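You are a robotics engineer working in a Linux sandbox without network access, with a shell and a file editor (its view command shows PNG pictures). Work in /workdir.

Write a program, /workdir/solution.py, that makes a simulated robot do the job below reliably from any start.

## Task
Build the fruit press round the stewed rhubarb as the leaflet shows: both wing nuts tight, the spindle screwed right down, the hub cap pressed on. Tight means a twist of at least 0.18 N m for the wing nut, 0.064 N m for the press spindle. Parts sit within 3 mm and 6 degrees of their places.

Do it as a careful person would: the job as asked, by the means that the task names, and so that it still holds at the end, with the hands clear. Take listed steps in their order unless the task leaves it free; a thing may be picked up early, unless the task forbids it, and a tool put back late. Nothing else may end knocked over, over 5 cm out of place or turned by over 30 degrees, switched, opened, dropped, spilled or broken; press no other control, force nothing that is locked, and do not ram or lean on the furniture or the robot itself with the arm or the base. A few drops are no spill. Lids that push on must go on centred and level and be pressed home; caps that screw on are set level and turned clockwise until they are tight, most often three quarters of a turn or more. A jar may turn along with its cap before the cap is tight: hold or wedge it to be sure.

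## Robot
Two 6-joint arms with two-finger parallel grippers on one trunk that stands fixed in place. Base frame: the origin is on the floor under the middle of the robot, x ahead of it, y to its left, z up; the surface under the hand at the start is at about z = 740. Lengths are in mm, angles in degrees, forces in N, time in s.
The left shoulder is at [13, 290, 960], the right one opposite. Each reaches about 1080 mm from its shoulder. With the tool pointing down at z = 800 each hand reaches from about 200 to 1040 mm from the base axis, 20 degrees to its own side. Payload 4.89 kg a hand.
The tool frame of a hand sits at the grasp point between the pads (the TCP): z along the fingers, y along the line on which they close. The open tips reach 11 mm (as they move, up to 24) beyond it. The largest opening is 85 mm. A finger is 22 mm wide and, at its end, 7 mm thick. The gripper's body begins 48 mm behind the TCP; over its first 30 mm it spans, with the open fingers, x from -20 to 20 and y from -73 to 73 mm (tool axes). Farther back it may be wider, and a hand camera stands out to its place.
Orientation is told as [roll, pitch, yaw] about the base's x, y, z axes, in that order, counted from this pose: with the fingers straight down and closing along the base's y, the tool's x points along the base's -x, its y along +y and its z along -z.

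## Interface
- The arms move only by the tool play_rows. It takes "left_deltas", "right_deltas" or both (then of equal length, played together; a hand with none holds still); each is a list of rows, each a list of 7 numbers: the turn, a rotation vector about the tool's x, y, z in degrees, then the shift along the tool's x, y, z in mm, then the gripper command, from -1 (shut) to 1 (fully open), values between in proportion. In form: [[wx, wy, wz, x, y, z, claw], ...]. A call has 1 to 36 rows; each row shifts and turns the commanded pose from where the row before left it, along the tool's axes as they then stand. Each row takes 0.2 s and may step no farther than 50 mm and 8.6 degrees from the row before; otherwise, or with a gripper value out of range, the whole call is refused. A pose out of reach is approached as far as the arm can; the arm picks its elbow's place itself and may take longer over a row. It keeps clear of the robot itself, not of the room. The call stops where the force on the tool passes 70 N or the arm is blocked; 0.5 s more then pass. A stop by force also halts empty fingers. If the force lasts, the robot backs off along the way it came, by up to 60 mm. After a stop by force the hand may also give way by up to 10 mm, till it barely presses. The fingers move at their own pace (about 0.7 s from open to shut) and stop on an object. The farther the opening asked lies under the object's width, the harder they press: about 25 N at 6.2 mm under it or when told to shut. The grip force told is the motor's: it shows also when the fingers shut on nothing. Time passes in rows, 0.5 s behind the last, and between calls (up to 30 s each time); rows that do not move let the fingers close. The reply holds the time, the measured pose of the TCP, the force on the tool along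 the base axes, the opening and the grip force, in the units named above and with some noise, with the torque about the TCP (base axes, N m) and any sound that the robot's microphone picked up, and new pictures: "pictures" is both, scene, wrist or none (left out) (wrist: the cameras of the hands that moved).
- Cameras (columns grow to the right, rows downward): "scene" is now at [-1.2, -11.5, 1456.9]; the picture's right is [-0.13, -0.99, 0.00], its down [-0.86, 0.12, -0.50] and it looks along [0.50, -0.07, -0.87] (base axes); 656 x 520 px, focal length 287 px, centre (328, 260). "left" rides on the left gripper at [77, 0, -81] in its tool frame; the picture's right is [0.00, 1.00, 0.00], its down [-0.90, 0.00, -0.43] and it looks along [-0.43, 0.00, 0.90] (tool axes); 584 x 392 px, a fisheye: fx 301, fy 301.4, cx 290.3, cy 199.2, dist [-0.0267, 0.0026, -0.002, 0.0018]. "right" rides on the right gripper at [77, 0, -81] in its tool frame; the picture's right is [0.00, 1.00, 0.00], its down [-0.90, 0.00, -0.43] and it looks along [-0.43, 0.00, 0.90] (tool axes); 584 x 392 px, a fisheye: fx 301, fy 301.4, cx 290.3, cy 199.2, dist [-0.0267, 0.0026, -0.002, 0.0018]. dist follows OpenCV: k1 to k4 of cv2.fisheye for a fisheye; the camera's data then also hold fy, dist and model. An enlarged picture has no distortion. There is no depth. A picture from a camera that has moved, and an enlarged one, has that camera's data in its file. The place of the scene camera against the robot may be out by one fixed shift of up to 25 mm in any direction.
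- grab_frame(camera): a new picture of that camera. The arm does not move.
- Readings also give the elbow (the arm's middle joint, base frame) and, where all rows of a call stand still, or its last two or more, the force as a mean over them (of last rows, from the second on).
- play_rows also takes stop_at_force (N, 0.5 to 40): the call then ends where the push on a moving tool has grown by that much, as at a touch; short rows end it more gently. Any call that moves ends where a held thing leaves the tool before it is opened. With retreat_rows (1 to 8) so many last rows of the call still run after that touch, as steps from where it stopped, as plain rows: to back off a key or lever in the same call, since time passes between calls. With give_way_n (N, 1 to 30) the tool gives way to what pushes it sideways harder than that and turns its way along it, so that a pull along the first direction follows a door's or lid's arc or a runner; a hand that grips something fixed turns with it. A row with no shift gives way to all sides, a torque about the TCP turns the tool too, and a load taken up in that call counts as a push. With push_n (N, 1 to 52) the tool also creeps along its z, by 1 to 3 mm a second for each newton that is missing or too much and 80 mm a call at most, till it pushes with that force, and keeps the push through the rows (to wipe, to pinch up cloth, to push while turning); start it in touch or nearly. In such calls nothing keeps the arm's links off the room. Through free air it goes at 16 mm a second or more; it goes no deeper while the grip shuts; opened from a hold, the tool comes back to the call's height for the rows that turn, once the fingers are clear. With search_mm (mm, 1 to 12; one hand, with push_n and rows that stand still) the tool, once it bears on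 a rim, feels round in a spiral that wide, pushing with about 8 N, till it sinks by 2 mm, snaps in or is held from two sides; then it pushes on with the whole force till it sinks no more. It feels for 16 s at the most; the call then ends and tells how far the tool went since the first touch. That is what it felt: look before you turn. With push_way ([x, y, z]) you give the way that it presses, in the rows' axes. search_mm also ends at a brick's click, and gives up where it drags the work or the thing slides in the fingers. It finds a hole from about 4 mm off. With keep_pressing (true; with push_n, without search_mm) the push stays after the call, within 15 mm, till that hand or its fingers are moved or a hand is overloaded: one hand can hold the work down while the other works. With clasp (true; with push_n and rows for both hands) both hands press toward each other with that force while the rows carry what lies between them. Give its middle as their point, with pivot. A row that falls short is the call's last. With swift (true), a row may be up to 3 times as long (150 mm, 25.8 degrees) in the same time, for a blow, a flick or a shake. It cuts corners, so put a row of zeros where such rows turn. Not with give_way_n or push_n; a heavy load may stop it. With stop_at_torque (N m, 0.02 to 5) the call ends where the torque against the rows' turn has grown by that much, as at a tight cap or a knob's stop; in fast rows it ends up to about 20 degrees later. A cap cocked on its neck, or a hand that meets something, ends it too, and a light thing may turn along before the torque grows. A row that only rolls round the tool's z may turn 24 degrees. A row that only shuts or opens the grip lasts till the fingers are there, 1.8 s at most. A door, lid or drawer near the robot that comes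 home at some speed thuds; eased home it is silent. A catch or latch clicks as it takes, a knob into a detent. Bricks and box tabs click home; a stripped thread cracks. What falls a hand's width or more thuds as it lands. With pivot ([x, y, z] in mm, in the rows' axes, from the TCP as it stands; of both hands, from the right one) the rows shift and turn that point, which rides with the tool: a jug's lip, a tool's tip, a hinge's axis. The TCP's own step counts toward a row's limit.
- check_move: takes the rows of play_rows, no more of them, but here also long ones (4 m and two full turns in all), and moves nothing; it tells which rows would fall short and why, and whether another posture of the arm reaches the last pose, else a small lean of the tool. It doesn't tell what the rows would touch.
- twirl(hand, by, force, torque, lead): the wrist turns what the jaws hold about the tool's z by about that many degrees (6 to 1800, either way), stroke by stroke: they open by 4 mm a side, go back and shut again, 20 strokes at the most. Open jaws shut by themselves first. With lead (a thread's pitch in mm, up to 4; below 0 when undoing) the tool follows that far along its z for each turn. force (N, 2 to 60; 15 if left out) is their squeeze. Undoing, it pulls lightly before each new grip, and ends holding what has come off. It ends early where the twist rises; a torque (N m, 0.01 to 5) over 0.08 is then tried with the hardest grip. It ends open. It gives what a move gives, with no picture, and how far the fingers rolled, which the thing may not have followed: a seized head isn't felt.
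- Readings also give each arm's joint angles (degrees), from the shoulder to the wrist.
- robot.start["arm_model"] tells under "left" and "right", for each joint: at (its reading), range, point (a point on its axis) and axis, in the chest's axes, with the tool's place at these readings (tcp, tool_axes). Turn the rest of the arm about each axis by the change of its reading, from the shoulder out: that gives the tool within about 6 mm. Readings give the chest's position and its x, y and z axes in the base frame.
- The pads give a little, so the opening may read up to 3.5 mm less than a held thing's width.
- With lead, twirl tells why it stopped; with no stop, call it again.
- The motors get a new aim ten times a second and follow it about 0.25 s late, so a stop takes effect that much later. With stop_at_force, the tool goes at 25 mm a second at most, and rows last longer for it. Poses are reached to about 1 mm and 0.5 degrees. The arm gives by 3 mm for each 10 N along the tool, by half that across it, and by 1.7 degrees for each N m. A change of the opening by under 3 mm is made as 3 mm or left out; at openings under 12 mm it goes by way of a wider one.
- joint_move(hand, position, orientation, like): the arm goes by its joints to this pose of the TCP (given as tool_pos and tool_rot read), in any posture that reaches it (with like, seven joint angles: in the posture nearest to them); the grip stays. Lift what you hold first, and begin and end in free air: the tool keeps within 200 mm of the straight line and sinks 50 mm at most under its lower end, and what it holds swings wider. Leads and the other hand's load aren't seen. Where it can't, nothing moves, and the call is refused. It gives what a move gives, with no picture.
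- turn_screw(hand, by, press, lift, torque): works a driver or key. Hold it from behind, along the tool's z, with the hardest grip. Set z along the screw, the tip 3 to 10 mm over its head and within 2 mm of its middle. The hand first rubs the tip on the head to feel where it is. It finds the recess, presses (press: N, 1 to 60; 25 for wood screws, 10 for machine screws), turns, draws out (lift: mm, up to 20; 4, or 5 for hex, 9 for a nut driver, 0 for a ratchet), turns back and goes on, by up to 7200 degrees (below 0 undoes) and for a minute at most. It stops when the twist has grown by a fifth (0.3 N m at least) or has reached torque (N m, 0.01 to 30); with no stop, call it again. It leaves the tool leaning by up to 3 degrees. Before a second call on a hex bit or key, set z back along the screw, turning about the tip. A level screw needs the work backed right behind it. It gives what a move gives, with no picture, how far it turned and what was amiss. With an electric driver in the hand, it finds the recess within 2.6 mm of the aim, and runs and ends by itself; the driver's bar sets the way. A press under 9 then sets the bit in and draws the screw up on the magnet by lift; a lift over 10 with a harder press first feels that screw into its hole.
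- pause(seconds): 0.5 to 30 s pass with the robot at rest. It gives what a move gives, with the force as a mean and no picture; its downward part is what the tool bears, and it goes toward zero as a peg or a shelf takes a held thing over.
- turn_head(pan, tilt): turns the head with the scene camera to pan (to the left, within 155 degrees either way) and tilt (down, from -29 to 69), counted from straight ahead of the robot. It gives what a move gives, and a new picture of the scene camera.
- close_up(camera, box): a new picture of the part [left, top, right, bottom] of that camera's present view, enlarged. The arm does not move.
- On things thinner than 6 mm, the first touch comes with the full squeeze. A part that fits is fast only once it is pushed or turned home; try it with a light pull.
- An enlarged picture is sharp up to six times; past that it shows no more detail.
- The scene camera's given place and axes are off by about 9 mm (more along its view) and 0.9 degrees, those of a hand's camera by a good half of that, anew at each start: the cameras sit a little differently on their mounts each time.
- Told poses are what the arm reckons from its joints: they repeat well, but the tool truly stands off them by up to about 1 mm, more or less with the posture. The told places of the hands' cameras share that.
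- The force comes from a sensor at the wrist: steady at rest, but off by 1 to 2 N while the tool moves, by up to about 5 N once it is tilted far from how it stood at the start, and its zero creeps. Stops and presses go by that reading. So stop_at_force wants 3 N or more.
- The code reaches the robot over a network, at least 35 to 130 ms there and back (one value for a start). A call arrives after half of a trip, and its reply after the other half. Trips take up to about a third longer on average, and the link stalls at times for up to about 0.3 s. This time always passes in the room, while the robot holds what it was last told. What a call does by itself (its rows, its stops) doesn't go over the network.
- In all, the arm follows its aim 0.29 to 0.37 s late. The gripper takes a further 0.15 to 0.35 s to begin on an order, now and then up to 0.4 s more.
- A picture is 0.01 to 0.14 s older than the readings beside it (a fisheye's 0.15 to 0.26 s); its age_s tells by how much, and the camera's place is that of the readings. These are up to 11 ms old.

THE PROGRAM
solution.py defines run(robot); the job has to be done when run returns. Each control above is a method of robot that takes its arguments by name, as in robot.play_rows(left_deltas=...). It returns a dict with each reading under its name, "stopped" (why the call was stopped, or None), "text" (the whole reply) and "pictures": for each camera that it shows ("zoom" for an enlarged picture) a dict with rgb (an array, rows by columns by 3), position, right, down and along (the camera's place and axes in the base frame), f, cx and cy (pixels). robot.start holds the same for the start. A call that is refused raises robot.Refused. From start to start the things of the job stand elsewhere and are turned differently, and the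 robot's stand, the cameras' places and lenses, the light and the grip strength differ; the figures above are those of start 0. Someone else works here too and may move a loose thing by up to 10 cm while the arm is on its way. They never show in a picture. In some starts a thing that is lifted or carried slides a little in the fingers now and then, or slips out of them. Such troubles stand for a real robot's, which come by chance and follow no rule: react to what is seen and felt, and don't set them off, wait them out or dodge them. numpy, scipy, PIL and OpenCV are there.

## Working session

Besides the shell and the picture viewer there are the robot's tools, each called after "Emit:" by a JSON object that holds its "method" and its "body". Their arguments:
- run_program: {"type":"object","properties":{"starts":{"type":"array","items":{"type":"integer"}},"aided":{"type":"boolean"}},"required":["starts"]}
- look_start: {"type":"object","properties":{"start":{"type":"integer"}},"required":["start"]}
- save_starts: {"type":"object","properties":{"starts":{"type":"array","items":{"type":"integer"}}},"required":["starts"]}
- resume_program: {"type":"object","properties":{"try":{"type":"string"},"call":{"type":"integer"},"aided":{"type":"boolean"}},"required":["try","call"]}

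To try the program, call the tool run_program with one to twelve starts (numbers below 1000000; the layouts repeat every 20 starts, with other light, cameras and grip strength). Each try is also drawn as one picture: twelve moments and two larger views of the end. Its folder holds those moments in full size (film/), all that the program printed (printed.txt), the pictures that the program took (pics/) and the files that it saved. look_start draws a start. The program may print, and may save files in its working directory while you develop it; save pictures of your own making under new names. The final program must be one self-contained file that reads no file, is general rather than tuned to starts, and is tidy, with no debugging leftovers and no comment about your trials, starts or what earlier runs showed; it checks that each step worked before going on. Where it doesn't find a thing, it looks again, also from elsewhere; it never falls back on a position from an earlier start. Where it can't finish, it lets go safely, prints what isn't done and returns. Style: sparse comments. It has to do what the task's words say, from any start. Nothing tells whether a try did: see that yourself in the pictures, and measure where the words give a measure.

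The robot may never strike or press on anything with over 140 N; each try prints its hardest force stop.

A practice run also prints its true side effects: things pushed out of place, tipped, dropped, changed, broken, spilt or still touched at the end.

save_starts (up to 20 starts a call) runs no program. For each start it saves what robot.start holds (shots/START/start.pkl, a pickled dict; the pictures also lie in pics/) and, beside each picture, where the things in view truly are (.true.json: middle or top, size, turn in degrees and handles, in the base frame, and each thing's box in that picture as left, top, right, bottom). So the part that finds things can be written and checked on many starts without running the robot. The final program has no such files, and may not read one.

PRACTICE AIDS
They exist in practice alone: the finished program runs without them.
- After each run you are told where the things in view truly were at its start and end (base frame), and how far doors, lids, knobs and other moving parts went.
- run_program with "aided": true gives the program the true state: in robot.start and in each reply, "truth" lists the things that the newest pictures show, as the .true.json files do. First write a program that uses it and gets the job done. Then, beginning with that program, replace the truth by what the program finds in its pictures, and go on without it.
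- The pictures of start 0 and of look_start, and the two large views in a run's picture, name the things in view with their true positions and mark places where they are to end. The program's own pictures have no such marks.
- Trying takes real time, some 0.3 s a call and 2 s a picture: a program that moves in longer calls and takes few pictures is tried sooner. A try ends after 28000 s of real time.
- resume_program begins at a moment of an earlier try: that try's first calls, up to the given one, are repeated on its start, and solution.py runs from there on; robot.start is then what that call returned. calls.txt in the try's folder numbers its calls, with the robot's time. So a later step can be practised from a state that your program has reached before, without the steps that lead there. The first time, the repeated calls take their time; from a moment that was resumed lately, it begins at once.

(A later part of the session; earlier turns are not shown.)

```bash
cd /workdir && cat src/60_job.py
```

```text
# ---------------------------------------------------------------- the job

ATTEMPTS, SURVEYS = 20, 16
BASE_SIGHTS = [((0, 0, 40), 270, 0, 0, 360), ((0, 0, 60), 270, -60, 10, 330), ((0, 0, 60), 270, 75, 20, 330),
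               ((-POST, 0, 150), 190, 30, 35, 150), ((POST, 0, 150), 190, -30, 35, 150)]


class Job:
    def __init__(self, robot):
        self.robot, self.bench = robot, Bench()
        self.arms = {hand: Arm(robot, hand, self.bench) for hand in SIDE}
        self.arm = self.arms['left']
        self.surveys = self.done = 0
        self.press_touched = False

    def build(self):
        self.get_bearings()
        self.survey()
        self.assemble()

    def assemble(self):
        while self.done < len(STEPS):
            self.fit_part(STEPS[self.done])
            self.done += 1

    def use(self, hand):
        """That arm, with the other one out of the way."""
        if self.arm.hand != hand:
            self.arm.park()
            self.arm = self.arms[hand]
        return self.arm

    @property
    def both(self):
        return sorted(self.arms.values(), key=lambda arm: arm is not self.arm)

    def arm_for(self, p):
        along = apply(inv(self.bench.base.T), p)[0]
        return self.use('left' if along < -130 else 'right' if along > 60 else self.arm.hand)

    # ------------------------------------------------------------ finding things

    def get_bearings(self):
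        for arm in self.arms.values():
            arm.park()
        self.furnish(*self.overview())
        for hand in SIDE:
            self.calibrate_camera(self.use(hand))

    def furnish(self, base, mat, leaflet):
        bench = self.bench
        bench.base, bench.mat = Thing(BASE, base), Thing(MAT, mat)
        bench.base.fitted = True
        bench.things.append(bench.base)
        bench.floor.append(bench.mat)
        behind = [slab((-520, -100), (200, 420), (-9, 60), mat), slab((-1500, 1500), (420, 600), (-9, 1000), mat)]
        bench.room += [Thing(EASEL, leaflet), *behind]
        bench.unseen = [slab((-600, 600), (-220, 260), (-9, 100), mat)]

    def overview(self):
        """The poses of base, mat and leaflet, as the scene camera tells them."""
        for pan, tilt in (None, None), (0, 58), (-20, 52), (20, 52), (0, 42):
            reply = self.robot.turn_head(pan=pan, tilt=tilt) if tilt else self.robot.grab_frame(camera='scene')
            view = View(reply['pictures']['scene'], np.eye(4), np.eye(4))
            share, base = find_base(view)
            if share > 0.45:
                view.mat_colour = colour_round(view, base)
                share, mat = find_mat(view, base)
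                if share > 0.45:
                    level = (TABLE_HEIGHT + MAT_THICKNESS - base[2, 3]) * UP
                    leaflet = shifted(find_leaflet(view, mat)[1], level)
                    return shifted(base, level), flat(*mat[:2, 3], (base[:3, 3] + level)[2], yaw_of(mat)), leaflet
        raise Trouble('the base of the press is not in sight')

    def look_at_base(self, T, point, distance, yaw, tilt, size):
        arm, p = self.arm, apply(T, point)
        arm.visit(p, distance, (tilt, tilt - 15), -SIDE[arm.hand] * yaw)
        return arm.look(p, size)

    def calibrate_camera(self, arm):
        """Learns from looks at the base how the hand's camera sits, and where the base is for this arm."""
        bench = self.bench
        views = [self.look_at_base(bench.base.T, *BASE_SIGHTS[0])]
        T = search(views, BASE.shape, [bench.base.T @ spun(a) for a in range(-4, 5, 2)], grid(42, 3), 3)[0][1]
        T = fit(views, BASE.shape, T, np.array([20, 20, 2, 0.1, 0.1, 5]), (6, 4, 3, 2))[1]
        arm.mat_colour = colour_round(views[0], T)
        views += [self.look_at_base(T, *sight) for sight in BASE_SIGHTS[1:]]
        arm.base = calibrate(arm.mount, views, BASE.shape, T)
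        if support(views, BASE.shape, arm.base) < 0.4:
            raise Trouble('the base of the press is not made out')
        level = flat(*arm.base[:3, 3], yaw_of(arm.base))
        change = level @ inv(flat(*bench.base.T[:3, 3], yaw_of(bench.base.T)))
        bench.base.T = level
        for thing in [bench.mat] + bench.room[1:] + bench.unseen:
            thing.T = change @ thing.T

    def follow_base(self):
        """Makes up for a shift of the press, such as a part that jams may cause."""
        bench, base = self.bench, self.arm.base
        views = among([self.look_at_base(base, *sight) for sight in BASE_SIGHTS], bench.others(bench.base))
        T = search(views, BASE.shape, [base @ spun(a) for a in range(-5, 6)], grid(18, 1.5), 1.5)[0][1]
        share, T = fit(views, BASE.shape, T, np.array([5, 5, 0.001, 0.001, 0.001, 3]))
        if share > support(views, BASE.shape, base) + 0.03:
            change = T @ inv(base)
            for arm in self.both:
                arm.base = change @ arm.base
            for thing in bench.things:
                thing.T = change @ thing.T if thing.fitted else thing.T

    def survey(self):
        """Looks over the whole table and finds all loose things anew, each time from other places."""
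        if self.surveys == SURVEYS:
            raise Trouble('looking over the table again does not help')
        bench, views = self.bench, []
        aside, tilt = [((0, 0), 0), ((90, -50), -15), ((-70, 50), 15), ((160, 0), 0)][self.surveys % 4]
        self.surveys += 1
        stations = [('right', 60), ('right', 350), ('left', -270)]
        for hand, x in sorted(stations, key=lambda station: station[0] != self.arm.hand):
            for y in (-24, 146) if x != 350 else (146, -24):
                arm, p = self.use(hand), apply(bench.mat.T, (x + np.sign(x) * aside[0], y + aside[1], 0))
                arm.visit(p, 320, (tilt, tilt - 15, tilt + 15), 0)
                views.append(arm.look(p, 420))
        bench.take_stock(views)

    def close_looks(self, thing):
        arm, p, reach = self.arm_for(thing.middle), thing.middle, thing.shape.reach
        views = []
        for tilts in (0, -12, 15), (35, -38, -52):
            arm.visit(p, 165 + reach, tilts, seen=thing)
            views.append(arm.look(p, 2 * reach + 45))
        return among(views, self.bench.others(thing))

    def inspect(self, thing):
        """Fits the thing's pose to two close looks, and tells whether they bear it out."""
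        for _ in range(2):
            views, expected = self.close_looks(thing), thing.middle
            share, thing.T = self.bench.identify(views, thing)
            if share < 0.3 or np.linalg.norm(thing.middle - expected) < (22 if share > 0.8 else 8):
                break
        for other in self.bench.neighbours(thing, 22):
            part, T = fit(among(views, self.bench.others(other)), other.shape, other.T, np.array([2, 2, 1, 1, 1, 2.0]))
            other.T = T if part > 0.55 else other.T
        return share > (0.64 if thing.kind.small else 0.57)

    def locate(self, kind, thing):
        """That thing, or else another loose one of its kind, seen from near."""
        bench = self.bench
        for _ in range(5):
            if thing not in bench.things:
                loose = [other for other in bench.all_of(kind) if not other.fitted]
                thing = min(loose, key=lambda other: np.linalg.norm(other.middle - bench.base.middle), default=None)
            if thing:
                if self.inspect(thing):
                    return thing
                bench.mistakes.append((kind, thing.T[:3, 3]))
            self.survey()
        raise Trouble(f'the {kind.name} is not in sight')

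    # ------------------------------------------------------------ one step of the leaflet

    def fit_part(self, step):
        thing, problem = None, None
        for _ in range(ATTEMPTS):
            try:
                thing = self.locate(step.kind, thing)
                doubtful, self.press_touched = self.press_touched, False
                if self.in_place(thing, step):
                    thing.fitted = self.finish(thing, step)
                elif doubtful:
                    self.follow_base()
                else:
                    self.bring(thing, step)
                if thing.fitted:
                    return
            except (Trouble, self.robot.Refused) as trouble:
                problem = trouble
                self.recover()
        raise Trouble(problem or f'the {step.kind.name} does not sit right')

    def bring(self, thing, step):
        """Takes the part one move nearer to its place, or else makes it easier to grip."""
        if any(self.clear_away(other) for other in self.bench.lying_on(thing)):
            return
        if thing.misses > 1 and self.nudge(thing):
            return
        if self.pick(thing, step, RANKS):
            self.put(step, RANKS)
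        elif not (self.clear_away(self.hindrance(thing, step)) or self.nudge(thing)):
            self.survey()
            raise Trouble(f'there is no way to grip the {thing.kind.name}')

    def nudge(self, thing):
        """Slides a small part to where it has more room; tells whether there was a way to."""
        if not thing.kind.small or thing.bottom > self.bench.level + 3:
            return False
        thing.T = self.bench.seated(thing)
        for arm in self.both:
            for start, end in shoves(arm, thing):
                if self.use(arm.hand).move(shifted(start, 32 * UP), FORK, [start, end]):
                    way, thing.misses = unit(end[:3, 3] - start[:3, 3]), 0
                    self.bench.misgrips.append(start)
                    arm.trim(shifted(start, 25 * UP))
                    if arm.touch(start, 3.5) < 2:
                        arm.touch(end, 8)
                        tips = apply(arm.tool, (0, 0, reach_of_tips(FORK)))
                        thing.T = shifted(thing.T, max(0, (tips - thing.middle) @ way + 19) * way)
                        arm.glide(shifted(arm.aim, -4 * way))
                    arm.glide(shifted(arm.aim, 35 * UP))
                    return True
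        return False

    def clear_away(self, thing):
        possible = thing and thing.kind.pinches and self.inspect(thing) and self.pick(thing, None, RANKS[1:])
        if possible:
            self.put(None, RANKS[1:])
        return possible

    def hindrance(self, thing, step):
        """The loose neighbour without which the part could be gripped, if there is one."""
        bench, things = self.bench, self.bench.things
        try:
            for other in bench.neighbours(thing, 60):
                bench.things = bench.others(other) if other.kind.pinches else bench.things
                if any(plans(self.both, thing, step, RANKS)):
                    return other
        finally:
            bench.things = things

    def in_place(self, thing, step):
        aside, above, turn = step.miss(thing.T, self.arm.base)
        lowest = step.thread.seat - step.place[2, 3] if step.thread else 0
        highest = step.entry if step.kind is CAP else 0
        return aside < 2.2 and lowest - 3 < above < highest + 3 and turn < 4.5

    def finish(self, thing, step):
        if step.thread:
            return self.screw_down(thing, step)
        return self.press_home(thing, step) if step.kind is CAP else True

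    def recover(self):
        arm = self.arm
        if arm.held and self.still_holds():
            arm.width = arm.gap
            try:
                self.lift()
                self.put(None, RANKS[1:])
            except Trouble:
                if arm.held and self.still_holds():
                    self.set_down()
        if arm.opening == SHUT:
            arm.grip(min(OPEN_WIDE, max(arm.gap, arm.width) + SPARE))

    def pick(self, thing, step, ranks):
        """Grips and lifts the part; tells whether there was a way to."""
        thing.T = self.bench.seated(thing)
        for arm, grasp in plans(self.both, thing, step, ranks):
            T, width = grasp.at(thing.T), grasp.pinch.width
            top = apply(inv(T) @ thing.T, thing.shape.corners)[:, 2].min()
            standoff = np.clip(reach_of_tips(width) - top + 8, 20, 45)
            if self.use(arm.hand).move(backed(T, standoff), width + SPARE, [T, shifted(T, 30 * UP)]):
                break
        else:
            return False
        self.last_look(thing)
        T = grasp.at(thing.T)
        arm.trim(backed(T, standoff - 3))
        self.bench.misgrips.append(T)
        thing.misses += 1
        if not (self.reach_round(thing, T, width) and self.close_on(grasp.pinch)):
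            arm.glide(backed(arm.aim, 25))
            raise Trouble(f'the fingers missed the {thing.kind.name}')
        hold = inv(arm.tool) @ thing.T
        arm.held, arm.hold = thing, shifted(hold, (0, -apply(hold, grasp.pinch.middle)[1], 0))
        self.lift()
        self.check_hold()
        if apply(arm.hold, grasp.pinch.middle)[2] - apply(hold, grasp.pinch.middle)[2] > 6:
            self.set_down()
            raise Trouble(f'the {thing.kind.name} slid in the fingers')
        self.bench.misgrips.pop()
        thing.misses = 0
        return True

    def reach_round(self, thing, T, width):
        """Lowers the open fingers to T. Near the ground they feel for it, and leave room for their swing."""
        arm = self.arm
        arm.aim = arm.tool
        if arm.gaps(T[None], width, self.bench.floor)[0] > (2.4 if thing.kind is NUT else 1.4):
            return arm.touch(T, 3.5) < 2.5
        if arm.touch(backed(T, -4), 3.5) > 6.5:
            return False
        arm.glide(shifted(arm.aim, (reach_of_tips(width) - reach_of_tips(arm.gap) + 0.4) * UP))
        if thing.kind is WASHER:
            arm.grip(width + 3)
            arm.aim = arm.tool
            arm.touch(backed(arm.aim, -4), 3.5)
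        return True

    def close_on(self, pinch):
        """Shuts the fingers, by stages where the pinch is a ticklish one; they open again if it fails."""
        arm, width = self.arm, pinch.width
        arm.width, ticklish = width, pinch.span or arm.opening < width + SPARE
        for opening in (width + 3, width - 2.5) if ticklish else ():
            arm.grip(opening)
        if not ticklish or arm.squeeze > 1 or arm.gap > width - 1.5:
            arm.grip(SHUT)
            if max(width - 4.5, 2) < arm.gap < width + 3.5:
                return True
        arm.grip(min(OPEN_WIDE, max(arm.gap, width) + SPARE))
        return False

    def last_look(self, thing):
        """Checks, with the fingers just over it, that the thing still lies as it did."""
        views = among([self.arm.look(thing.middle, 2 * thing.shape.reach + 45)], self.bench.others(thing))
        share, T = fit(views, thing.shape, thing.T, np.array([1.5, 1.5, 0.3, 0.5, 0.5, 2]), (2, 1.3, 1, 0.7))
        if share < 0.35 or apart(T, thing.T)[0] > 3:
            raise Trouble(f'the {thing.kind.name} has moved')
        thing.T = T

    def lift(self):
        """Raises the held part straight up till it is clear of its neighbours."""
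        arm = self.arm
        heights = np.arange(25, 200, 10)
        T = shifted(np.tile(arm.aim, (len(heights), 1, 1)), heights[:, None] * UP)
        gaps = clearance(spread(T @ arm.hold, arm.held.shape.cloud), 0, self.bench.others(arm.held))
        arm.glide(T[np.argmax(gaps > 12)], 10)

    def still_holds(self):
        arm = self.arm
        if arm.gap < 2:
            arm.held.T, arm.held = arm.tool @ arm.hold, None
        return arm.held is not None

    def check_hold(self):
        """Sees how the part lies in the fingers now."""
        arm = self.arm
        thing, T = arm.held, arm.tool @ arm.hold
        if not self.still_holds():
            raise Trouble(f'the {thing.kind.name} slipped out')
        if abs(arm.gap - arm.width) > 4.5:
            raise Trouble(f'the {thing.kind.name} has turned in the fingers')
        views = among([arm.look(apply(T, thing.shape.middle), 2 * thing.shape.reach + 45)], self.bench.others(thing))
        axes, pads = arm.tool[:3, :3], apply(arm.tool, (0, 0, reach_of_tips(arm.gap) - 5))
        found = [fit(views, thing.shape, T, np.array([0.5, 0.5, 1.0, 1.5, 3, 1.5]), (1.6, 1.0, 0.7), axes)]
        swung = [turned(T, a, pads, axes[:, 1]) for a in range(-40, 41, 4)]
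        guesses = [guess for _, guess in search(views, thing.shape, swung, np.arange(-6, 20.0)[:, None] * -UP, 0.7)[:2]]
        for T in guesses + [shifted(T, -slide * UP) for slide in range(20, 33, 4)]:
            share, T = fit(views, thing.shape, T, np.array([1.5, 0.5, 1.5, 1.5, 4, 1.5]), (1.6, 1.0, 0.7), axes)
            found.append((share - 0.1, T))
        arm.hold = inv(arm.tool) @ best_of(found)[1]

    def put(self, step, ranks=RANKS):
        """Takes the held part to the best place that this grip allows, and lets it go there."""
        arm = self.arm
        thing = arm.held
        for _ in range(5):
            hold = arm.hold
            place, T = best_place(arm, thing, step, hold, arm.width, ranks)
            if place is None:
                raise Trouble(f'there is no room to set the {thing.kind.name} down')
            if not arm.move(shifted(T, (place.entry + 16) * UP), onward=[T], pace=0.5 if thing.kind is BASKET else 1):
                raise Trouble(f'there is no way to the place of the {thing.kind.name}')
            self.check_hold()
            if max(apart(hold, arm.hold)) < 4:
                break
        else:
            raise Trouble(f'the {thing.kind.name} keeps shifting in the fingers')
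        self.lower(place, T @ hold @ inv(arm.hold))
        if place.step and step.thread:
            self.start_thread(step)
        self.let_go()

    def let_go(self):
        arm = self.arm
        arm.held.T, arm.held = arm.tool @ arm.hold, None
        arm.grip(arm.width + SPARE)
        arm.glide(backed(arm.aim, 35))

    def set_down(self):
        """Lowers what is held onto whatever lies under it."""
        arm = self.arm
        arm.aim = arm.tool
        arm.touch(shifted(arm.aim, (TABLE_HEIGHT - arm.aim[2, 3]) * UP), 4)
        self.let_go()

    def lower(self, place, T):
        """Lowers the held part to T, feeling for its guide if need be. Deep in that, it may slide the rest."""
        arm = self.arm
        self.press_touched |= bool(place.step)
        for height in (14,) if np.isinf(place.slack) else (9, 4):
            arm.trim(shifted(T, (place.entry + height) * UP))
        for search_width in (4, 0):
            end = shifted(arm.aim, (T[2, 3] - place.beyond - arm.aim[2, 3]) * UP)
            short = arm.touch(end, place.push) - place.beyond
            if not self.still_holds():
                raise Trouble('the part slipped out')
            if short < place.slack:
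                return
            if search_width and place.entry > 5:
                way = (-UP @ arm.tool[:3, :3]).tolist()
                arm.play(arm.still(2), push_n=10, search_mm=search_width, push_way=way)
                arm.aim = arm.tool
        if not place.step or short > place.entry - 15:
            raise Trouble(f'the {arm.held.kind.name} does not go down')

    # ------------------------------------------------------------ threads and the cap

    def start_thread(self, step):
        """Turns the held part onto its thread, and tries with a light pull that it has caught."""
        arm = self.arm
        axis = apply(arm.aim @ arm.hold, (0, 0, 0))
        path = [turned(arm.aim, -a, axis) for a in np.linspace(0, FIRST_TURN, 37)]
        if arm.play(rows_along(path, SHUT), push_n=5, stop_at_torque=0.15):
            reached = np.argmin([apart(arm.tool, T)[1] for T in path])
            arm.play(rows_along([arm.tool, *path[reached::-1]], SHUT))
        top = arm.tool
        path = [top, shifted(top, 6 * UP), shifted(top, 1.2 * UP)]
        arm.play(rows_along(path[:2], SHUT, 3) + arm.still(2))
        arm.aim = arm.tool
        if arm.tool[2, 3] - top[2, 3] > 1.8 and arm.force[2] > -5:
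            raise Trouble(f'the {step.kind.name} did not catch its thread')
        arm.play(rows_along(path[1:], SHUT) + arm.still(2))
        arm.aim = arm.tool

    def take_for_turning(self, thing, step):
        """Grips a part on its thread, with the wrist wound back."""
        arm, thread = self.arm, step.thread
        centre = arm.base @ step.place
        upright = flat(*centre[:2, 3], thing.T[2, 3], yaw_of(thing.T))
        T = np.array([Grasp(thread.pinch).at(way) for way in thing.kind.likenesses(upright, 10)])
        for stroke in thread.stroke, 90:
            fine = np.all([within_reach(arm.hand, T @ spun(a)) for a in np.linspace(0, stroke, 21)], 0)
            if fine.any():
                break
        else:
            raise Trouble(f'the wrist has no room to turn the {thing.kind.name}')
        T = T[fine][0]
        if apart(arm.aim, T)[0] > 8 or tilt_of(arm.aim) < 178:
            if not arm.move(backed(T, 40), thread.sweep, [T]):
                raise Trouble(f'there is no way to the {thing.kind.name}')
            arm.trim(backed(T, 25))
            if arm.touch(T, 4) > 2:
                raise Trouble(f'the fingers did not get round the {thing.kind.name}')
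        else:
            q = solve_arm(arm.hand, np.array([arm.aim, T]))[0][:, 5]
            self.roll(SIDE[arm.hand] * (q[0] - q[1]), 24)
            arm.trim(T)
        zero = (arm.twist + 2 * arm.steady_twist(2)) / 3
        arm.width = thread.pinch.width
        arm.grip(SHUT)
        if abs(arm.gap - arm.width) > 4:
            raise Trouble(f'the fingers missed the {thing.kind.name}')
        return zero

    def roll(self, degrees, step, **options):
        """Rolls the tool clockwise; tells how far it went, and whether a stop ended it."""
        arm = self.arm
        start, before = arm.aim, solve_arm(arm.hand, arm.tool[None])[0][0, 5]
        n = int(np.ceil(abs(degrees) / step))
        stopped = arm.play([[0, 0, degrees / n, 0, 0, 0, claw(arm.opening)]] * n, **options)
        went = SIDE[arm.hand] * (before - solve_arm(arm.hand, arm.tool[None])[0][0, 5])
        arm.aim = start @ spun(went if stopped else degrees)
        if 'push_n' in options:
            arm.aim[2, 3] = arm.tool[2, 3]
        return went, stopped

    def turn(self, thing, thread, degrees, step, **options):
        went, stopped = self.roll(degrees, step, **options)
        thing.T = shifted(thing.T @ spun(-went), -thread.pitch * went / 360 * UP)
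        return stopped

    def turn_left(self):
        """How far the wrist can still roll clockwise."""
        arm = self.arm
        return JOINT_RANGE[5, 1] + SIDE[arm.hand] * solve_arm(arm.hand, arm.aim[None])[0][0, 5]

    def screw_down(self, thing, step):
        arm, thread = self.arm, step.thread
        seat = arm.base[2, 3] + thread.seat
        for _ in range(24):
            zero = self.take_for_turning(thing, step)
            degrees = min(thread.stroke, self.turn_left())
            free = np.clip((thing.T[2, 3] - seat - 1.5) / thread.pitch * 360, 0, degrees)
            felt = False
            for span, pace in (free, 24), (degrees - free, 6):
                if span > 3 and not felt:
                    felt = self.turn(thing, thread, span, pace, push_n=2, stop_at_torque=thread.snug)
            tight = felt and self.tighten(thing, thread, zero)
            arm.grip(thread.sweep)
            if tight:
                arm.glide(backed(arm.aim, 40))
                return self.inspect(thing) and abs(thing.T[2, 3] - seat) < 3
        return False

    def tighten(self, thing, thread, zero):
        """Turns in small steps till the torque has held, at rest, in several of them."""
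        arm, proof = self.arm, 0
        for _ in range(40):
            share = (min(arm.twist, arm.steady_twist(1)) - zero) / thread.torque
            proof += share if share > 1 else 0
            if proof >= 3 or self.turn_left() < 5:
                break
            self.turn(thing, thread, 3, 3)
        return proof >= 3

    def press_home(self, cap, step):
        arm = self.arm
        top = apply(cap.T, (0, 0, CAP.shape.corners[:, 2].max()))
        T = tips_down_at(top, SHUT)
        T = T[np.argmin(np.where(within_reach(arm.hand, T), arm.travel(T), np.inf))]
        if not arm.move(backed(T, 25), 1, [T]):
            raise Trouble('there is no way to the hub cap')
        arm.grip(SHUT)
        arm.trim(backed(T, 6))
        arm.touch(backed(T, -4), 5)
        arm.play(arm.still(14), push_n=52)
        arm.aim = arm.tool
        arm.glide(backed(arm.aim, 50))
        return self.inspect(cap) and step.miss(cap.T, arm.base)[1] < (2.5 if arm.snapped else 1)

    def leave(self):
        """Lets go of what is held, as gently as may be, and clears the hands."""
        arm = self.arm
        if arm.held:
            self.set_down()
        arm.park()


def run(robot):
    """Whatever ends the job, the hands let go and draw back."""
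    job = Job(robot)
    for stage in job.build, job.leave:
        try:
            stage()
        except Exception as trouble:
            print('Stopped:', trouble)
    if job.done < len(STEPS):
        print('Not fitted:', ', '.join(step.kind.name for step in STEPS[job.done:]))
```

```bash
cd /workdir && cat src/15_arm.py src/50_arm.py
```

```text
# ---------------------------------------------------------------- the arms' build

SIDE = {'left': 1, 'right': -1}
LENS = np.array([77.0, 0.0, -81.0])
GAZE = np.array([-0.4307, 0.0, 0.9024])
UPPER_ARM, FOREARM, WRIST_OFFSET, WRIST_LINK, TOOL_LENGTH = 425.0, 392.0, 134.0, 100.0, 242.0
JOINT_RANGE = np.array([[-170, 170], [-95, 112], [15, 156], [-66, 273], [30, 150], [-170, 170]])


def arm_base(hand):
    return np.array([60.0, 420.0 * SIDE[hand], 960.0])


def elbow_room(P):
    """How far points lie from the nearer of the arms' upright axes."""
    return np.min([np.linalg.norm((P - arm_base(hand))[..., :2], axis=-1) for hand in SIDE], 0)


def solve_arm(hand, T):
    """Joint angles and link points for tool poses (n, 4, 4); nan where they are out of reach."""
    s, base = SIDE[hand], arm_base(hand)
    x, z = T[:, :3, 0], T[:, :3, 2]
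    wrist = T[:, :3, 3] - TOOL_LENGTH * z
    d = wrist - base
    with np.errstate(invalid='ignore'):
        pan = np.arctan2(d[:, 1], d[:, 0]) + s * np.arcsin(WRIST_OFFSET / np.hypot(d[:, 0], d[:, 1]))
        ahead = np.c_[np.cos(pan), np.sin(pan), 0 * pan]
        across = np.c_[-np.sin(pan), np.cos(pan), 0 * pan]
        link = unit(np.cross(z, across))
        knuckle = wrist - WRIST_LINK * link
        out, up = np.sum((knuckle - base) * ahead, 1), knuckle[:, 2] - base[2]
        bend = np.arccos((out ** 2 + up ** 2 - UPPER_ARM ** 2 - FOREARM ** 2) / (2 * UPPER_ARM * FOREARM))
    lift = np.arctan2(out, up) - np.arctan2(FOREARM * np.sin(bend), UPPER_ARM + FOREARM * np.cos(bend))
    droop = np.arctan2(-link[:, 2], np.sum(link * ahead, 1))
    sway = np.pi / 2 + s * np.arcsin(np.sum(z * across, 1).clip(-1, 1))
    roll = -s * np.arctan2(np.sum(np.cross(-link, x) * z, 1), -np.sum(link * x, 1))
    q = np.degrees(np.c_[-s * pan, lift, bend, lift + bend - droop, sway, roll])
    elbow = base + UPPER_ARM * (np.sin(lift)[:, None] * ahead + np.cos(lift)[:, None] * UP)
    inward = -s * WRIST_OFFSET * across
    points = dict(shoulder=base + inward, upper_elbow=elbow + inward, elbow=elbow,
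                  forearm_end=knuckle - inward, knuckle=knuckle, wrist=wrist)
    return q, points


def tool_pose(hand, q):
    """The tool's pose at these joint angles."""
    s = SIDE[hand]
    droop, pan = q[1] + q[2] - q[3], rot('z', -s * q[0])
    wrist = (UPPER_ARM * rot('y', q[1])[:, 2] + FOREARM * rot('y', q[1] + q[2])[:, 2]
             + WRIST_LINK * rot('y', droop)[:, 0] - (0, s * WRIST_OFFSET, 0))
    R = pan @ rot('y', droop) @ rot('x', s * (q[4] - 90)) @ rot('z', s * q[5]) @ DOWN
    return pose(arm_base(hand) + pan @ wrist + TOOL_LENGTH * R[:, 2], R)


def segment_distance(P, a, b):
    ab = b - a
    t = (np.sum((P - a) * ab, -1) / np.sum(ab * ab, -1)).clip(0, 1)
    return np.linalg.norm(P - a - t[..., None] * ab, axis=-1)


def within_reach(hand, T, slack=0.0):
    """Which of the tool poses the arm takes without meeting a joint's end or its own upper arm."""
    q, points = solve_arm(hand, T)
    fine = np.all((q >= JOINT_RANGE[:, 0] - slack) & (q <= JOINT_RANGE[:, 1] + slack), 1)
    for P, room in ((points['wrist'], 235), (T[:, :3, 3], 170), (T[:, :3, 3] + T[:, :3, :3] @ LENS, 125)):
        fine &= segment_distance(P, points['shoulder'], points['upper_elbow']) > room - 3 * slack
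    return fine


@functools.lru_cache(None)
def hand_spheres(opening):
    """The gripper and its camera as spheres (x, y, z, radius) in the tool's frame."""
    y, z = opening / 2, reach_of_tips(opening)
    knuckle = np.array([52 + opening / 12, -65 - opening / 3.5])
    finger = [(x, y + 3.5, z - back, 3.5) for x in (-7.5, 0, 7.5) for back in (3.5, 9, 15, 22, 30)]
    finger += [(x, y + out, z - 0.5, 0.5) for x in (-10.5, 10.5) for out in (0.5, 6.5)]
    finger += [(x, y + out, z - back, 4.5) for x in (-3, 3) for out, back in ((8, 17), (10.5, 22), (11.5, 28))]
    finger += [(x, y + out, z - back, 8) for x in (-6, 6) for out, back in ((7, 33), (15, 43), (24, 52))]
    finger += [(x, *point, 14) for x in (-8, 8) for point in (knuckle, (knuckle + (y + 20, z - 56)) / 2)]
    body = [(0, side, -67, 21) for side in (-20, 0, 20)] + [(0, 0, -back, 43) for back in (100, 130, 160)]
    body += [(-45, side, -back, 24) for side in (-15, 15) for back in (95, 120)]
    body += [(55, 0, -100, 22), (84, -10, -88, 22), (84, 10, -88, 22)]
    return np.array(finger + [(x, -y, z, r) for x, y, z, r in finger] + body)


def arm_spheres(hand, T, opening):
    """Middles (n, m, 3) and radii of spheres that cover the hand, the wrist and the forearm."""
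    local, p = hand_spheres(round(opening)), solve_arm(hand, T)[1]
    links = [(p['wrist'] + 45 * T[:, :3, 2], 48), (p['wrist'], 62), ((p['wrist'] + p['knuckle']) / 2, 50),
             (p['knuckle'], 62), ((p['knuckle'] + p['forearm_end']) / 2, 50), (p['forearm_end'], 62)]
    links += [(p['forearm_end'] + share * (p['elbow'] - p['forearm_end']), 55) for share in (0.2, 0.4, 0.6)]
    middles = np.concatenate([spread(T, local[:, :3]), np.stack([P for P, _ in links], 1)], 1)
    return middles, np.r_[local[:, 3], [radius for _, radius in links]]


# ---------------------------------------------------------------- moving

OPEN_WIDE, SHUT = 85, 0
TRANSIT_GAP = 22
RAISED = (20, -26, 62, 36, 90, 0)


def rows_along(path, opening, step=48.0, turn=8.3):
    """Rows that lead from the first of the poses through the others."""
    rows = []
    for A, B in zip(path, path[1:]):
        D = inv(A) @ B
        spin, shift = rotvec(D[:3, :3]), D[:3, 3]
        n = int(np.ceil(max(1, np.linalg.norm(shift) / step, np.linalg.norm(spin) / turn)))
        rows += [[*spin / n, *shift @ from_rotvec(spin * i / n) / n, claw(opening)] for i in range(n)]
    return rows


def claw(opening):
    return np.clip(opening / 42.5 - 1, -1, 1)


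def by_joints(hand, A, B, step, turn):
    """Poses from A to B on the way that turns all joints evenly."""
    a, b = solve_arm(hand, np.array([A, B]))[0]
    n = 4
    for _ in range(2):
        path = [tool_pose(hand, a + (b - a) * i / n) for i in range(n + 1)]
        longest = np.max([apart(*leg) for leg in zip(path, path[1:])], 0)
        n = int(np.ceil(n * max(longest[0] / step, longest[1] / turn, 1e-3)))
    return [tool_pose(hand, a + (b - a) * i / n) for i in range(1, n + 1)]


def viewpoint(p, distance, yaw, tilt):
    """The tool's pose from which its camera looks at p, that many degrees from straight down."""
    R = rot('z', yaw) @ rot('y', angle_between(GAZE, UP) - tilt) @ DOWN
    return pose(p - R @ (distance * GAZE + LENS), R)


def tips_down_at(p, opening):
    """The upright poses of the tool that have the finger tips at p."""
    return np.array([backed(pose(p, rot('z', a) @ DOWN), reach_of_tips(opening)) for a in range(0, 360, 15)])


class Arm:
    def __init__(self, robot, hand, bench):
        self.robot, self.hand, self.bench = robot, hand, bench
        self.snapped = False
        self.read(robot.start)
        self.aim, self.opening = self.tool, OPEN_WIDE
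        self.mount, self.mat_colour = np.eye(4), MAT_COLOUR
        self.camera = View(robot.start['pictures'][hand], self.tool, self.mount)
        self.base = None
        self.held = self.hold = self.width = None

    def read(self, reply):
        turn = Rotation.from_euler('xyz', reply[f'{self.hand}_tool_rot'], degrees=True)
        self.tool = pose(reply[f'{self.hand}_tool_pos'], turn.as_matrix() @ DOWN)
        self.gap, self.squeeze = reply[f'{self.hand}_finger_gap'], reply[f'{self.hand}_gripper_force']
        self.force = np.array(reply[f'{self.hand}_ft_force'])
        self.twist = -np.array(reply[f'{self.hand}_torque']) @ self.tool[:3, 2]
        self.snapped |= 'snap' in reply.get('text', '')

    def send(self, rows, **options):
        reply = self.robot.play_rows(**{f'{self.hand}_deltas': np.array(rows, float).tolist()}, **options)
        self.read(reply)
        return reply['stopped']

    def play(self, rows, **options):
        """Plays the rows and tells whether a stop that was asked for ended them."""
        for i in range(0, len(rows), 36):
            stop = self.send(rows[i:i + 36], **options)
            if stop:
                if 'left the tool' in stop:
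                    self.grip(self.opening)
                if options and 'limit' not in stop:
                    return True
                self.aim = self.tool
                raise Trouble(stop)
        return False

    def still(self, count):
        return [[0] * 6 + [claw(self.opening)]] * count

    def drive(self, rows, goal):
        """Plays rows that should end at the goal, and makes up for what they miss."""
        for _ in range(3):
            self.play(rows + self.still(2))
            distance, angle = apart(self.tool, goal)
            if distance < 2.5 and angle < 1.3:
                self.aim = goal
                return
            self.aim = self.tool
            if distance > 35 or angle > 10 or np.linalg.norm(self.force) > 15:
                break
            rows = rows_along([self.aim, goal], self.opening, 10)
        raise Trouble('the arm fell short')

    def glide(self, goal, step=14.0):
        self.drive(rows_along([self.aim, goal], self.opening, step), goal)

    def trim(self, goal):
        """A short move in free air that also takes out what the last one missed."""
        self.aim = self.tool
        self.glide(goal)

    def touch(self, T, force, step=4.0):
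        """Goes straight toward T until it bears on something; tells how far short it ended."""
        way = unit(T[:3, 3] - self.aim[:3, 3])
        stopped = self.play(rows_along([self.aim, T], self.opening, step), stop_at_force=force)
        short = (T[:3, 3] - self.tool[:3, 3]) @ way
        self.aim = shifted(T, -short * way) if stopped else T
        return short

    def grip(self, opening):
        """A light part that rattles between the pads halts the fingers, so they are told again."""
        self.opening = opening
        for _ in range(3):
            if not self.send(self.still(1)):
                break
            self.aim = self.tool

    def steady_twist(self, count):
        """The mean of that many readings of the clockwise torque that the tool exerts at rest."""
        total = 0
        for _ in range(count):
            self.read(self.robot.pause(seconds=0.5))
            total += self.twist
        return total / count

    def look(self, p, size):
        """An enlarged picture of a field that wide round the point p."""
        camera = self.camera
        camera.tool = self.tool
        middle, half = camera.project(p), size * camera.scale(p) / 2
        frame = np.r_[np.maximum(middle - half, 0), np.minimum(middle + half, camera.size)]
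        if np.any(frame[2:] - frame[:2] < 20):
            raise Trouble('the camera is turned away')
        picture = self.robot.close_up(camera=self.hand, box=frame.tolist())['pictures']['zoom']
        return View(picture, self.tool, self.mount, [(fingers(round(self.gap)), self.tool)], self.mat_colour)

    def gaps(self, T, opening, things):
        """The gap between the arm and the things at each of the tool's poses."""
        return clearance(*arm_spheres(self.hand, T, opening), things)

    def travel(self, T):
        """How far the joints are from each of the tool's poses."""
        q = solve_arm(self.hand, np.concatenate([self.aim[None], T]))[0]
        return np.abs(q[1:] - q[0]) @ (1, 1, 1, 0.7, 0.7, 0.4)

    def least_gap(self, path, opening):
        T = np.array(path)
        if not within_reach(self.hand, T, 3).all():
            return -np.inf
        things = self.bench.obstacles(self.held) + self.bench.floor
        gap = self.gaps(T, opening, things).min()
        return min(gap, clearance(spread(T @ self.hold, self.held.shape.cloud), 0, things).min()) if self.held else gap

    def exits(self, T, opening):
        """Poses above or behind T that a straight move reaches without coming nearer to anything."""
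        start = self.least_gap([T], opening)
        found = [(T, 0.0, start)]
        for way in [UP] if T[2, 2] < -0.98 else [UP, -T[:3, 2]]:
            for length in range(20, 341, 20):
                far = shifted(T, length * way)
                gap = self.least_gap([shifted(far, -10 * way), far], opening)
                if gap <= min(start - 1.5, 8):
                    break
                if gap > TRANSIT_GAP and (length <= 100 or length % 60 == 40):
                    found.append((far, length, gap))
        return found

    def routes(self, start, goal, opening):
        """Clear ways to the goal, the shortest first, as the poses where the sweep begins and ends."""
        pairs = itertools.product(self.exits(start, self.gap), self.exits(goal, opening))
        pairs = sorted(pairs, key=lambda p: p[0][1] + p[1][1] + 1.5 * apart(p[0][0], p[1][0])[0])
        for (A, _, first), (B, _, last) in pairs:
            distance, angle = apart(A, B)
            needed = min(first - 1.5, last - 1.5, TRANSIT_GAP) if distance + 3 * angle < 90 else TRANSIT_GAP
            if min(first, last) > needed > 0 and all(
                    self.least_gap(by_joints(self.hand, A, B, *steps), width) > needed
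                    for steps in ((70, 25), (14, 6)) for width in {self.gap, opening}):
                yield A, B

    def allows(self, path):
        rows = rows_along([self.aim, *path], self.opening, 1e4, 1e4)
        reply = self.robot.check_move(**{f'{self.hand}_deltas': np.array(rows, float).tolist()})
        return 'short' not in reply['text']

    def move(self, goal, opening=None, onward=(), pace=1.0):
        """Goes to the goal round what is known, provided that the onward poses can be reached from there."""
        width = opening or self.gap
        if self.least_gap([goal], width) < -1:
            return False
        self.back_out()
        if not any(self.routes(self.aim, goal, width)):
            for hub in self.hubs():
                if any(self.routes(hub, goal, width)) and self.sweep(hub, None, (), pace):
                    break
        return self.sweep(goal, opening, onward, pace)

    def back_out(self):
        """Feels its way out where the hand is hemmed in."""
        for way in -self.aim[:3, 2], UP, UP:
            if self.exits(self.aim, self.gap)[-1][2] <= TRANSIT_GAP:
                self.aim = self.tool
                self.touch(shifted(self.aim, 40 * way), 10)

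    def hubs(self):
        """High poses to go by where there is no direct way, the nearest first."""
        pan, *_, roll = solve_arm(self.hand, self.aim[None])[0][0]
        pans = sorted((-40, 0, 25, 45), key=lambda other: abs(other - pan))
        return [tool_pose(self.hand, (other, 2, 88, 90, 90, np.clip(roll, -160, 160))) for other in pans]

    def sweep(self, goal, opening, onward, pace):
        for A, B in itertools.islice(self.routes(self.aim, goal, opening or self.gap), 3):
            if self.allows([A, *by_joints(self.hand, A, B, 120, 30), goal, *onward]):
                rows = rows_along([self.aim, A, A], self.opening, 48 * pace)
                sweep = by_joints(self.hand, A, B, 44 * pace, 7.5 * pace)
                waits = max(0, 3 - len(sweep)) if opening not in (None, self.opening) else 0
                self.opening = opening or self.opening
                self.drive(rows + rows_along([A, *sweep], self.opening, 48 * pace) + self.still(waits), B)
                if B is not goal:
                    near = goal + (B - goal) * min(1, 45 / apart(B, goal)[0])
                    rows = rows_along([B, near], self.opening, 48 * pace)
                    self.drive(rows + rows_along([near, goal], self.opening, 15), goal)
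                return True
        return False

    def visit(self, p, distance, tilts, yaw=None, seen=None):
        """Brings the camera to look at p at one of the tilts, from a side where the thing seen is not hidden."""
        choices = list(itertools.product((0, 40, 90), range(-180, 180, 15), range(len(tilts))))
        T = np.array([viewpoint(p, distance + more, side, tilts[k]) for more, side, k in choices])
        cost = self.travel(T) + [2.5 * more + 80 * k + 3 * abs(0 if yaw is None else wrap(side - yaw))
                                 for more, side, k in choices]
        usable = np.flatnonzero(within_reach(self.hand, T))
        usable = usable[self.gaps(T[usable], OPEN_WIDE, self.bench.obstacles() + self.bench.floor) > TRANSIT_GAP + 2]
        usable = usable[np.argsort(cost[usable])][:40]
        if seen:
            points = apply(seen.T, seen.shape.corners[::3] + 0.5 * UP)
            for i in usable:
                hidden = [other.shape.hides(apply(inv(other.T), points), apply(inv(other.T) @ T[i], LENS))
                          for other in self.bench.others(seen)]
                cost[i] += 500 * np.any(hidden, 0).mean()
        if not any(self.move(T[i], OPEN_WIDE) for i in usable[np.argsort(cost[usable])][:8]):
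            raise Trouble('there is no place to look from')

    def park(self):
        home = tool_pose(self.hand, RAISED)
        if apart(self.aim, home)[0] > 10 and not self.move(home):
            raise Trouble(f'the {self.hand} arm has no way out')
```

```bash
cd /workdir && cat src/40_bench.py; cat build.py
```

```text
# ---------------------------------------------------------------- the bench

LOOSE_SLACK = np.array([3, 3, 3, 4, 4, 4.0])


class Trouble(Exception):
    """Something went wrong that a new look may mend."""


def slab(x, y, z, T=np.eye(4)):
    return Thing(Kind('room', None, Shape([box(x, y, *z)])), T)


def clearance(points, radii, things):
    """For each set of spheres (n, m, 3), the gap to the nearest of the things, up to 50 mm."""
    gaps = np.full(points.shape[:2], 50.0)
    radii = np.broadcast_to(radii, gaps.shape)
    for thing in things:
        corners = apply(thing.T, thing.shape.corners)
        outside = np.maximum(corners.min(0) - points, points - corners.max(0)).max(-1)
        near = outside - radii < gaps.min(1, keepdims=True)
        if near.any():
            gaps[near] = np.minimum(gaps[near], thing.distance(points[near]) - radii[near])
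    return gaps.min(1)


def propped_up(R):
    """Orientations of a part that lies about that way, or end for end, but partly on something else."""
    slopes = range(-24, 25, 6)
    return [rot('x', a) @ rot('y', b) @ rot('z', end) @ R for a in slopes for b in slopes for end in (0, 180)]


def room_at(spots, reach, things):
    """The room that a part of that reach, and a hand over it, would have at each spot."""
    P = spots[:, None]
    return np.minimum(clearance(P + 5 * UP, reach, things), clearance(P + 120 * UP, 75, things))


class Bench:
    """What is known of the table and of the things on it."""

    def __init__(self):
        self.floor = [slab((-300, 1500), (-1500, 1500), (0, TABLE_HEIGHT))]
        self.room = [slab((-300, 165), (-650, 650), (0, 785))]
        self.unseen = [slab((165, 1500), (-1500, 1500), (0, 990))]
        self.things, self.mistakes, self.misgrips = [], [], []
        self.base = self.mat = None

    @property
    def level(self):
        return self.mat.T[2, 3]

    def all_of(self, kind):
        return [thing for thing in self.things if thing.kind is kind]

    def others(self, *left_out):
        return [thing for thing in self.things if thing not in left_out]

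    def obstacles(self, *left_out):
        return self.others(*left_out) + self.room + self.unseen

    def round_about(self, thing):
        """The obstacles beside a thing; for one that lies on the bare table, the mat is one of them."""
        return self.obstacles(thing) + [self.mat] * int(thing.bottom < self.level - 4)

    def ground(self, xy):
        """The height of what a loose part would rest on there."""
        line = np.c_[np.tile(xy, (220, 1)), self.level + np.arange(-20, 200)]
        carriers = self.floor + [thing for thing in self.things if thing.fitted or thing.kind is REST]
        return line[np.min([thing.distance(line) for thing in carriers], 0) < 0.5, 2].max()

    def trust(self, kind, P):
        """Parts lie on the blue mat or near it; off it, bright steel and wood are easily mistaken."""
        local, half = apply(inv(self.mat.T), P)[:, :2], MAT.shape.corners.max(0)[:2]
        off, on_table = (np.abs(local) - half).max(1), local[:, 1] > -half[1] - TABLE_MARGIN
        beside = 0 if kind is STAND else 0.4 if kind.colour == 'mirror' else 1
        return np.where(off < -3, 1, on_table * beside / (1 + ((off - kind.shape.reach).clip(0) / 90) ** 2))

    def clashes(self, kind, T, former=None):
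        """Whether the foot of such a part at T would lie inside something else."""
        P = apply(T, kind.shape.inside)
        foot = P[P[:, 2] < P[:, 2].min() + 8]
        return any(np.mean(other.distance(foot) < 1) > 0.2 for other in self.obstacles(former)
                   if {kind, other.kind} not in ({SPINDLE, STAND}, {WASHER, REST}))

    def credit(self, views, kind, T, former):
        """Low for a pose that floats, is sunk in or hardly in view, or where a near look has found nothing."""
        P = apply(T, kind.shape.cloud)
        sunk = -min(top.distance(P).min() for top in self.floor)
        afloat = min(other.distance(P).min() for other in self.floor + self.others(former))
        afloat -= REST.shape.corners[:, 2].max() if kind is WASHER else 0
        doubts = sum(k is kind and np.linalg.norm(p - T[:3, 3]) < 20 for k, p in self.mistakes)
        return min(1, 3 * exposure(views, kind.shape, T)) * 0.4 ** doubts / (1 + (max(sunk, afloat, 0) / 7) ** 2)

    def detect(self, views, kind, low, high, count=1, former=None):
        """Likely poses of a part between low and high, the best first: (score, pose)."""
        found, level = [], former.bottom if former else self.level
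        for rest in kind.rests:
            height = apply(kind.resting(rest, np.zeros(2), 0), kind.shape.cloud)[:, 2].max()
            spots = blobs(views, kind, rest, low, high, level + max(12, 0.7 * height), lambda P: self.trust(kind, P))
            laid = ((match, kind.resting(R, xy, self.ground(xy))) for match, R, xy in spots)
            likely = ((match, T) for match, T in laid
                      if exposure(views, kind.shape, T) > 0.1 and not self.clashes(kind, T, former))
            for match, T in itertools.islice(likely, count + (6 if kind is COLLAR else 3)):
                ends = [0] if abs(T[2, 2]) > 0.9 or kind.reversible else [0, 180]
                for start in [turned(T, a, apply(T, kind.shape.cloud.mean(0))) for a in ends]:
                    found += [(share * np.sqrt(match) * self.credit(views, kind, T, former), T)
                              for share, T in settle(views, kind, start, 12, 9)]
        return sorted(found, key=lambda f: -f[0])

    def guesses(self, views, thing, found):
        """Rough poses for a thing, from ever wider searches for as long as nothing found is convincing."""
        kind, shape = thing.kind, thing.shape
        if best_of(found)[0] < 0.6 or len(kind.rests) > 1:
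            xy, span = thing.middle[:2], 25 + shape.reach
            yield from settle(views, kind, thing.T, 12, 9)
            yield from self.detect(views, kind, xy - span, xy + span, 1, thing)[:4]
            yield fit(views, shape, best_of(found)[1], 3 * LOOSE_SLACK, (4, 3, 2))
        if best_of(found)[0] < 0.78 and len(kind.rests) > 1:
            xy = apply(best_of(found)[1], shape.middle)[:2]
            for rest in kind.rests:
                poses = [kind.resting(R, xy, max(self.level, self.ground(xy))) for R in kind.turns(rest, 8)]
                yield from search(views, shape, poses, grid(15, 1.5, (-9, -4.5, 0, 4.5)), 1)[:2]
        share, T = best_of(found)
        if 0.3 < share < (0.75 if kind.small else 0.62):
            middle, ways = apply(T, shape.middle), kind.tumbles(18) if kind.small else propped_up(T[:3, :3])
            poses = [pose(middle - R @ shape.middle, R) for R in ways]
            for _, T in search(views, shape, poses, grid(10, 2, range(-10, 11, 2)), 1.2)[:12]:
                yield fit(views, shape, T, 3 * LOOSE_SLACK, (4, 3, 2))

    def identify(self, views, thing):
        """The pose of a thing in close views of where it is thought to be: (support, pose)."""
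        kind, shape = thing.kind, thing.shape
        found = [fit(views, shape, thing.T, LOOSE_SLACK)]
        for _, T in self.guesses(views, thing, found):
            share, T = fit(views, shape, T, LOOSE_SLACK)
            found.append((share * min(1, exposure(views, shape, T) / 0.4) - 0.05, T))
        share, T = best_of(found)
        T = fit(views, shape, T, LOOSE_SLACK)[1]
        if kind is CAP:
            T = max(T, kind.flipped(T), key=lambda way: np.sum(borne_out(views, CAP_MOUTH, way) - 0.45))
        return share, kind.flipped(T) if kind.reversible and T[2, 2] < -0.5 else T

    def take_stock(self, views):
        """Finds all loose things anew, the large ones first."""
        self.things, self.unseen = [thing for thing in self.things if thing.fitted or thing.kind is REST], []
        T = search(among(views, self.obstacles()), MAT.shape, [self.mat.T], grid(45, 3), 2)[0][1]
        self.mat.T = fit(views, MAT.shape, T, np.array([10, 10, 0.05, 0.01, 0.01, 2]), (6, 4, 2, 1.3))[1]
        corners = apply(self.mat.T, MAT.shape.corners)[:, :2]
        low, high = corners.min(0) - (60, 130), corners.max(0) + (90, 100)
        for kind, count in KIT.items():
            missing = count - len(self.all_of(kind))
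            for score, T in self.detect(among(views, self.obstacles()), kind, low, high, missing) if missing else []:
                thing, fellows = Thing(kind, T), self.all_of(kind)
                twice = any(np.linalg.norm(other.middle - thing.middle) < 14 for other in fellows)
                if score > 0.12 and len(fellows) < count and not twice and not self.clashes(kind, T):
                    self.things.append(thing)
        for washer in self.all_of(WASHER):
            self.find_rest(views, washer)

    def find_rest(self, views, washer):
        """Adds the wooden rest under a washer that seems to float."""
        xy = washer.middle[:2]
        if 4 < washer.bottom - self.ground(xy) < 13:
            views = sharpest(among(views, []), washer.middle)[:3]
            poses = [REST.resting(R, xy, self.level) for R in REST.turns(UPRIGHT, 4)]
            for _, T in search(among(views, self.obstacles()), REST.shape, poses, grid(3, 1), 1)[:1]:
                share, T = fit(views, REST.shape, T, LOOSE_SLACK / 3)
                if share > 0.45:
                    self.things.append(Thing(REST, T))

    def seated(self, thing):
        """The thing's pose, set level and down on its ground where it nearly is so."""
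        T, axis = thing.T, thing.T[:3, 2] * np.copysign(1, thing.T[2, 2])
        if 0 < angle_between(axis, UP) < min(6, 180 / thing.shape.reach):
            T = turned(T, angle_between(axis, UP), thing.middle, np.cross(axis, UP))
        grounds = self.floor + (self.all_of(REST) if thing.kind is WASHER else [])
        P = apply(T, thing.shape.cloud)
        lowest = min(top.distance(P + 3 * UP).min() for top in grounds) - 3
        return shifted(T, -lowest * UP) if abs(lowest) < 2.5 else thing.T

    def bad_memories(self, T):
        """A cost for each of the tool's poses that is like one which has failed."""
        cost = np.zeros(len(T))
        for failed in self.misgrips:
            alike = np.abs(np.sum(T[:, :3, 1:3] * failed[:3, 1:3], 1)).min(1) > 0.985
            cost += 150 * (alike & (np.linalg.norm(T[:, :3, 3] - failed[:3, 3], axis=1) < 3))
        return cost

    def neighbours(self, thing, reach):
        """The loose things within reach of this one, the nearest first."""
        P = apply(thing.T, thing.shape.cloud)
        gaps = {other: other.distance(P).min() for other in self.others(thing) if not other.fitted}
        return sorted((other for other in gaps if gaps[other] < reach), key=gaps.get)

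    def lying_on(self, thing):
        P = np.vstack([apply(thing.T, thing.shape.cloud) + rise * UP for rise in (3, 8, 15)])
        return [other for other in self.neighbours(thing, 15)
                if other.middle[2] > thing.middle[2] and other.distance(P).min() < -1.5]

    def free_spots(self, thing, count=8):
        """Places on the mat with room for the thing and the hand, roomy and near ones first."""
        local, limit = grid(400, 20), MAT.shape.corners.max(0)[:2] - thing.shape.reach - 10
        spots = apply(self.mat.T, local[np.all(np.abs(local[:, :2]) < limit, 1)])
        room = room_at(spots, thing.shape.reach, self.obstacles(thing))
        handy = (elbow_room(spots) > 350) & (room > 12)
        found = []
        for i in np.argsort(np.linalg.norm(spots - thing.middle, axis=1) - 12 * room):
            if handy[i] and len(found) < count and all(np.linalg.norm(spots[i] - p) > 45 for p in found):
                found.append(spots[i])
        return found
"""python3 build.py [final] | [stop=N] [resume=runs/xxx/stateNN.pkl] [extra=file.py]"""
import sys,glob,base64,pickle
a=dict(x.split('=') for x in sys.argv[1:] if '=' in x)
files=sorted(glob.glob('/workdir/src/[0-8]*.py'))
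s=''.join(open(f).read() for f in files)
if 'final' not in sys.argv:
    s+=open('/workdir/src/90_debug.py').read()
    if 'stop' in a: s+='STOP_AT = %s\n'%a['stop']
    if 'calls' in a: s+='MAX_CALLS = %s\n'%a['calls']
    if 'noviews' in sys.argv: s+='SAVE_VIEWS = False\n'
    if 'resume' in a:
        raw=open(a['resume'],'rb').read(); s+='RESUME = %r\n'%base64.b64encode(raw); print('resume at call',pickle.loads(raw)['calls'])
    if 'extra' in a: s+=open(a['extra']).read()
open('/workdir/solution.py','w').write(s); print(len(s.split('\n')),'lines')
```

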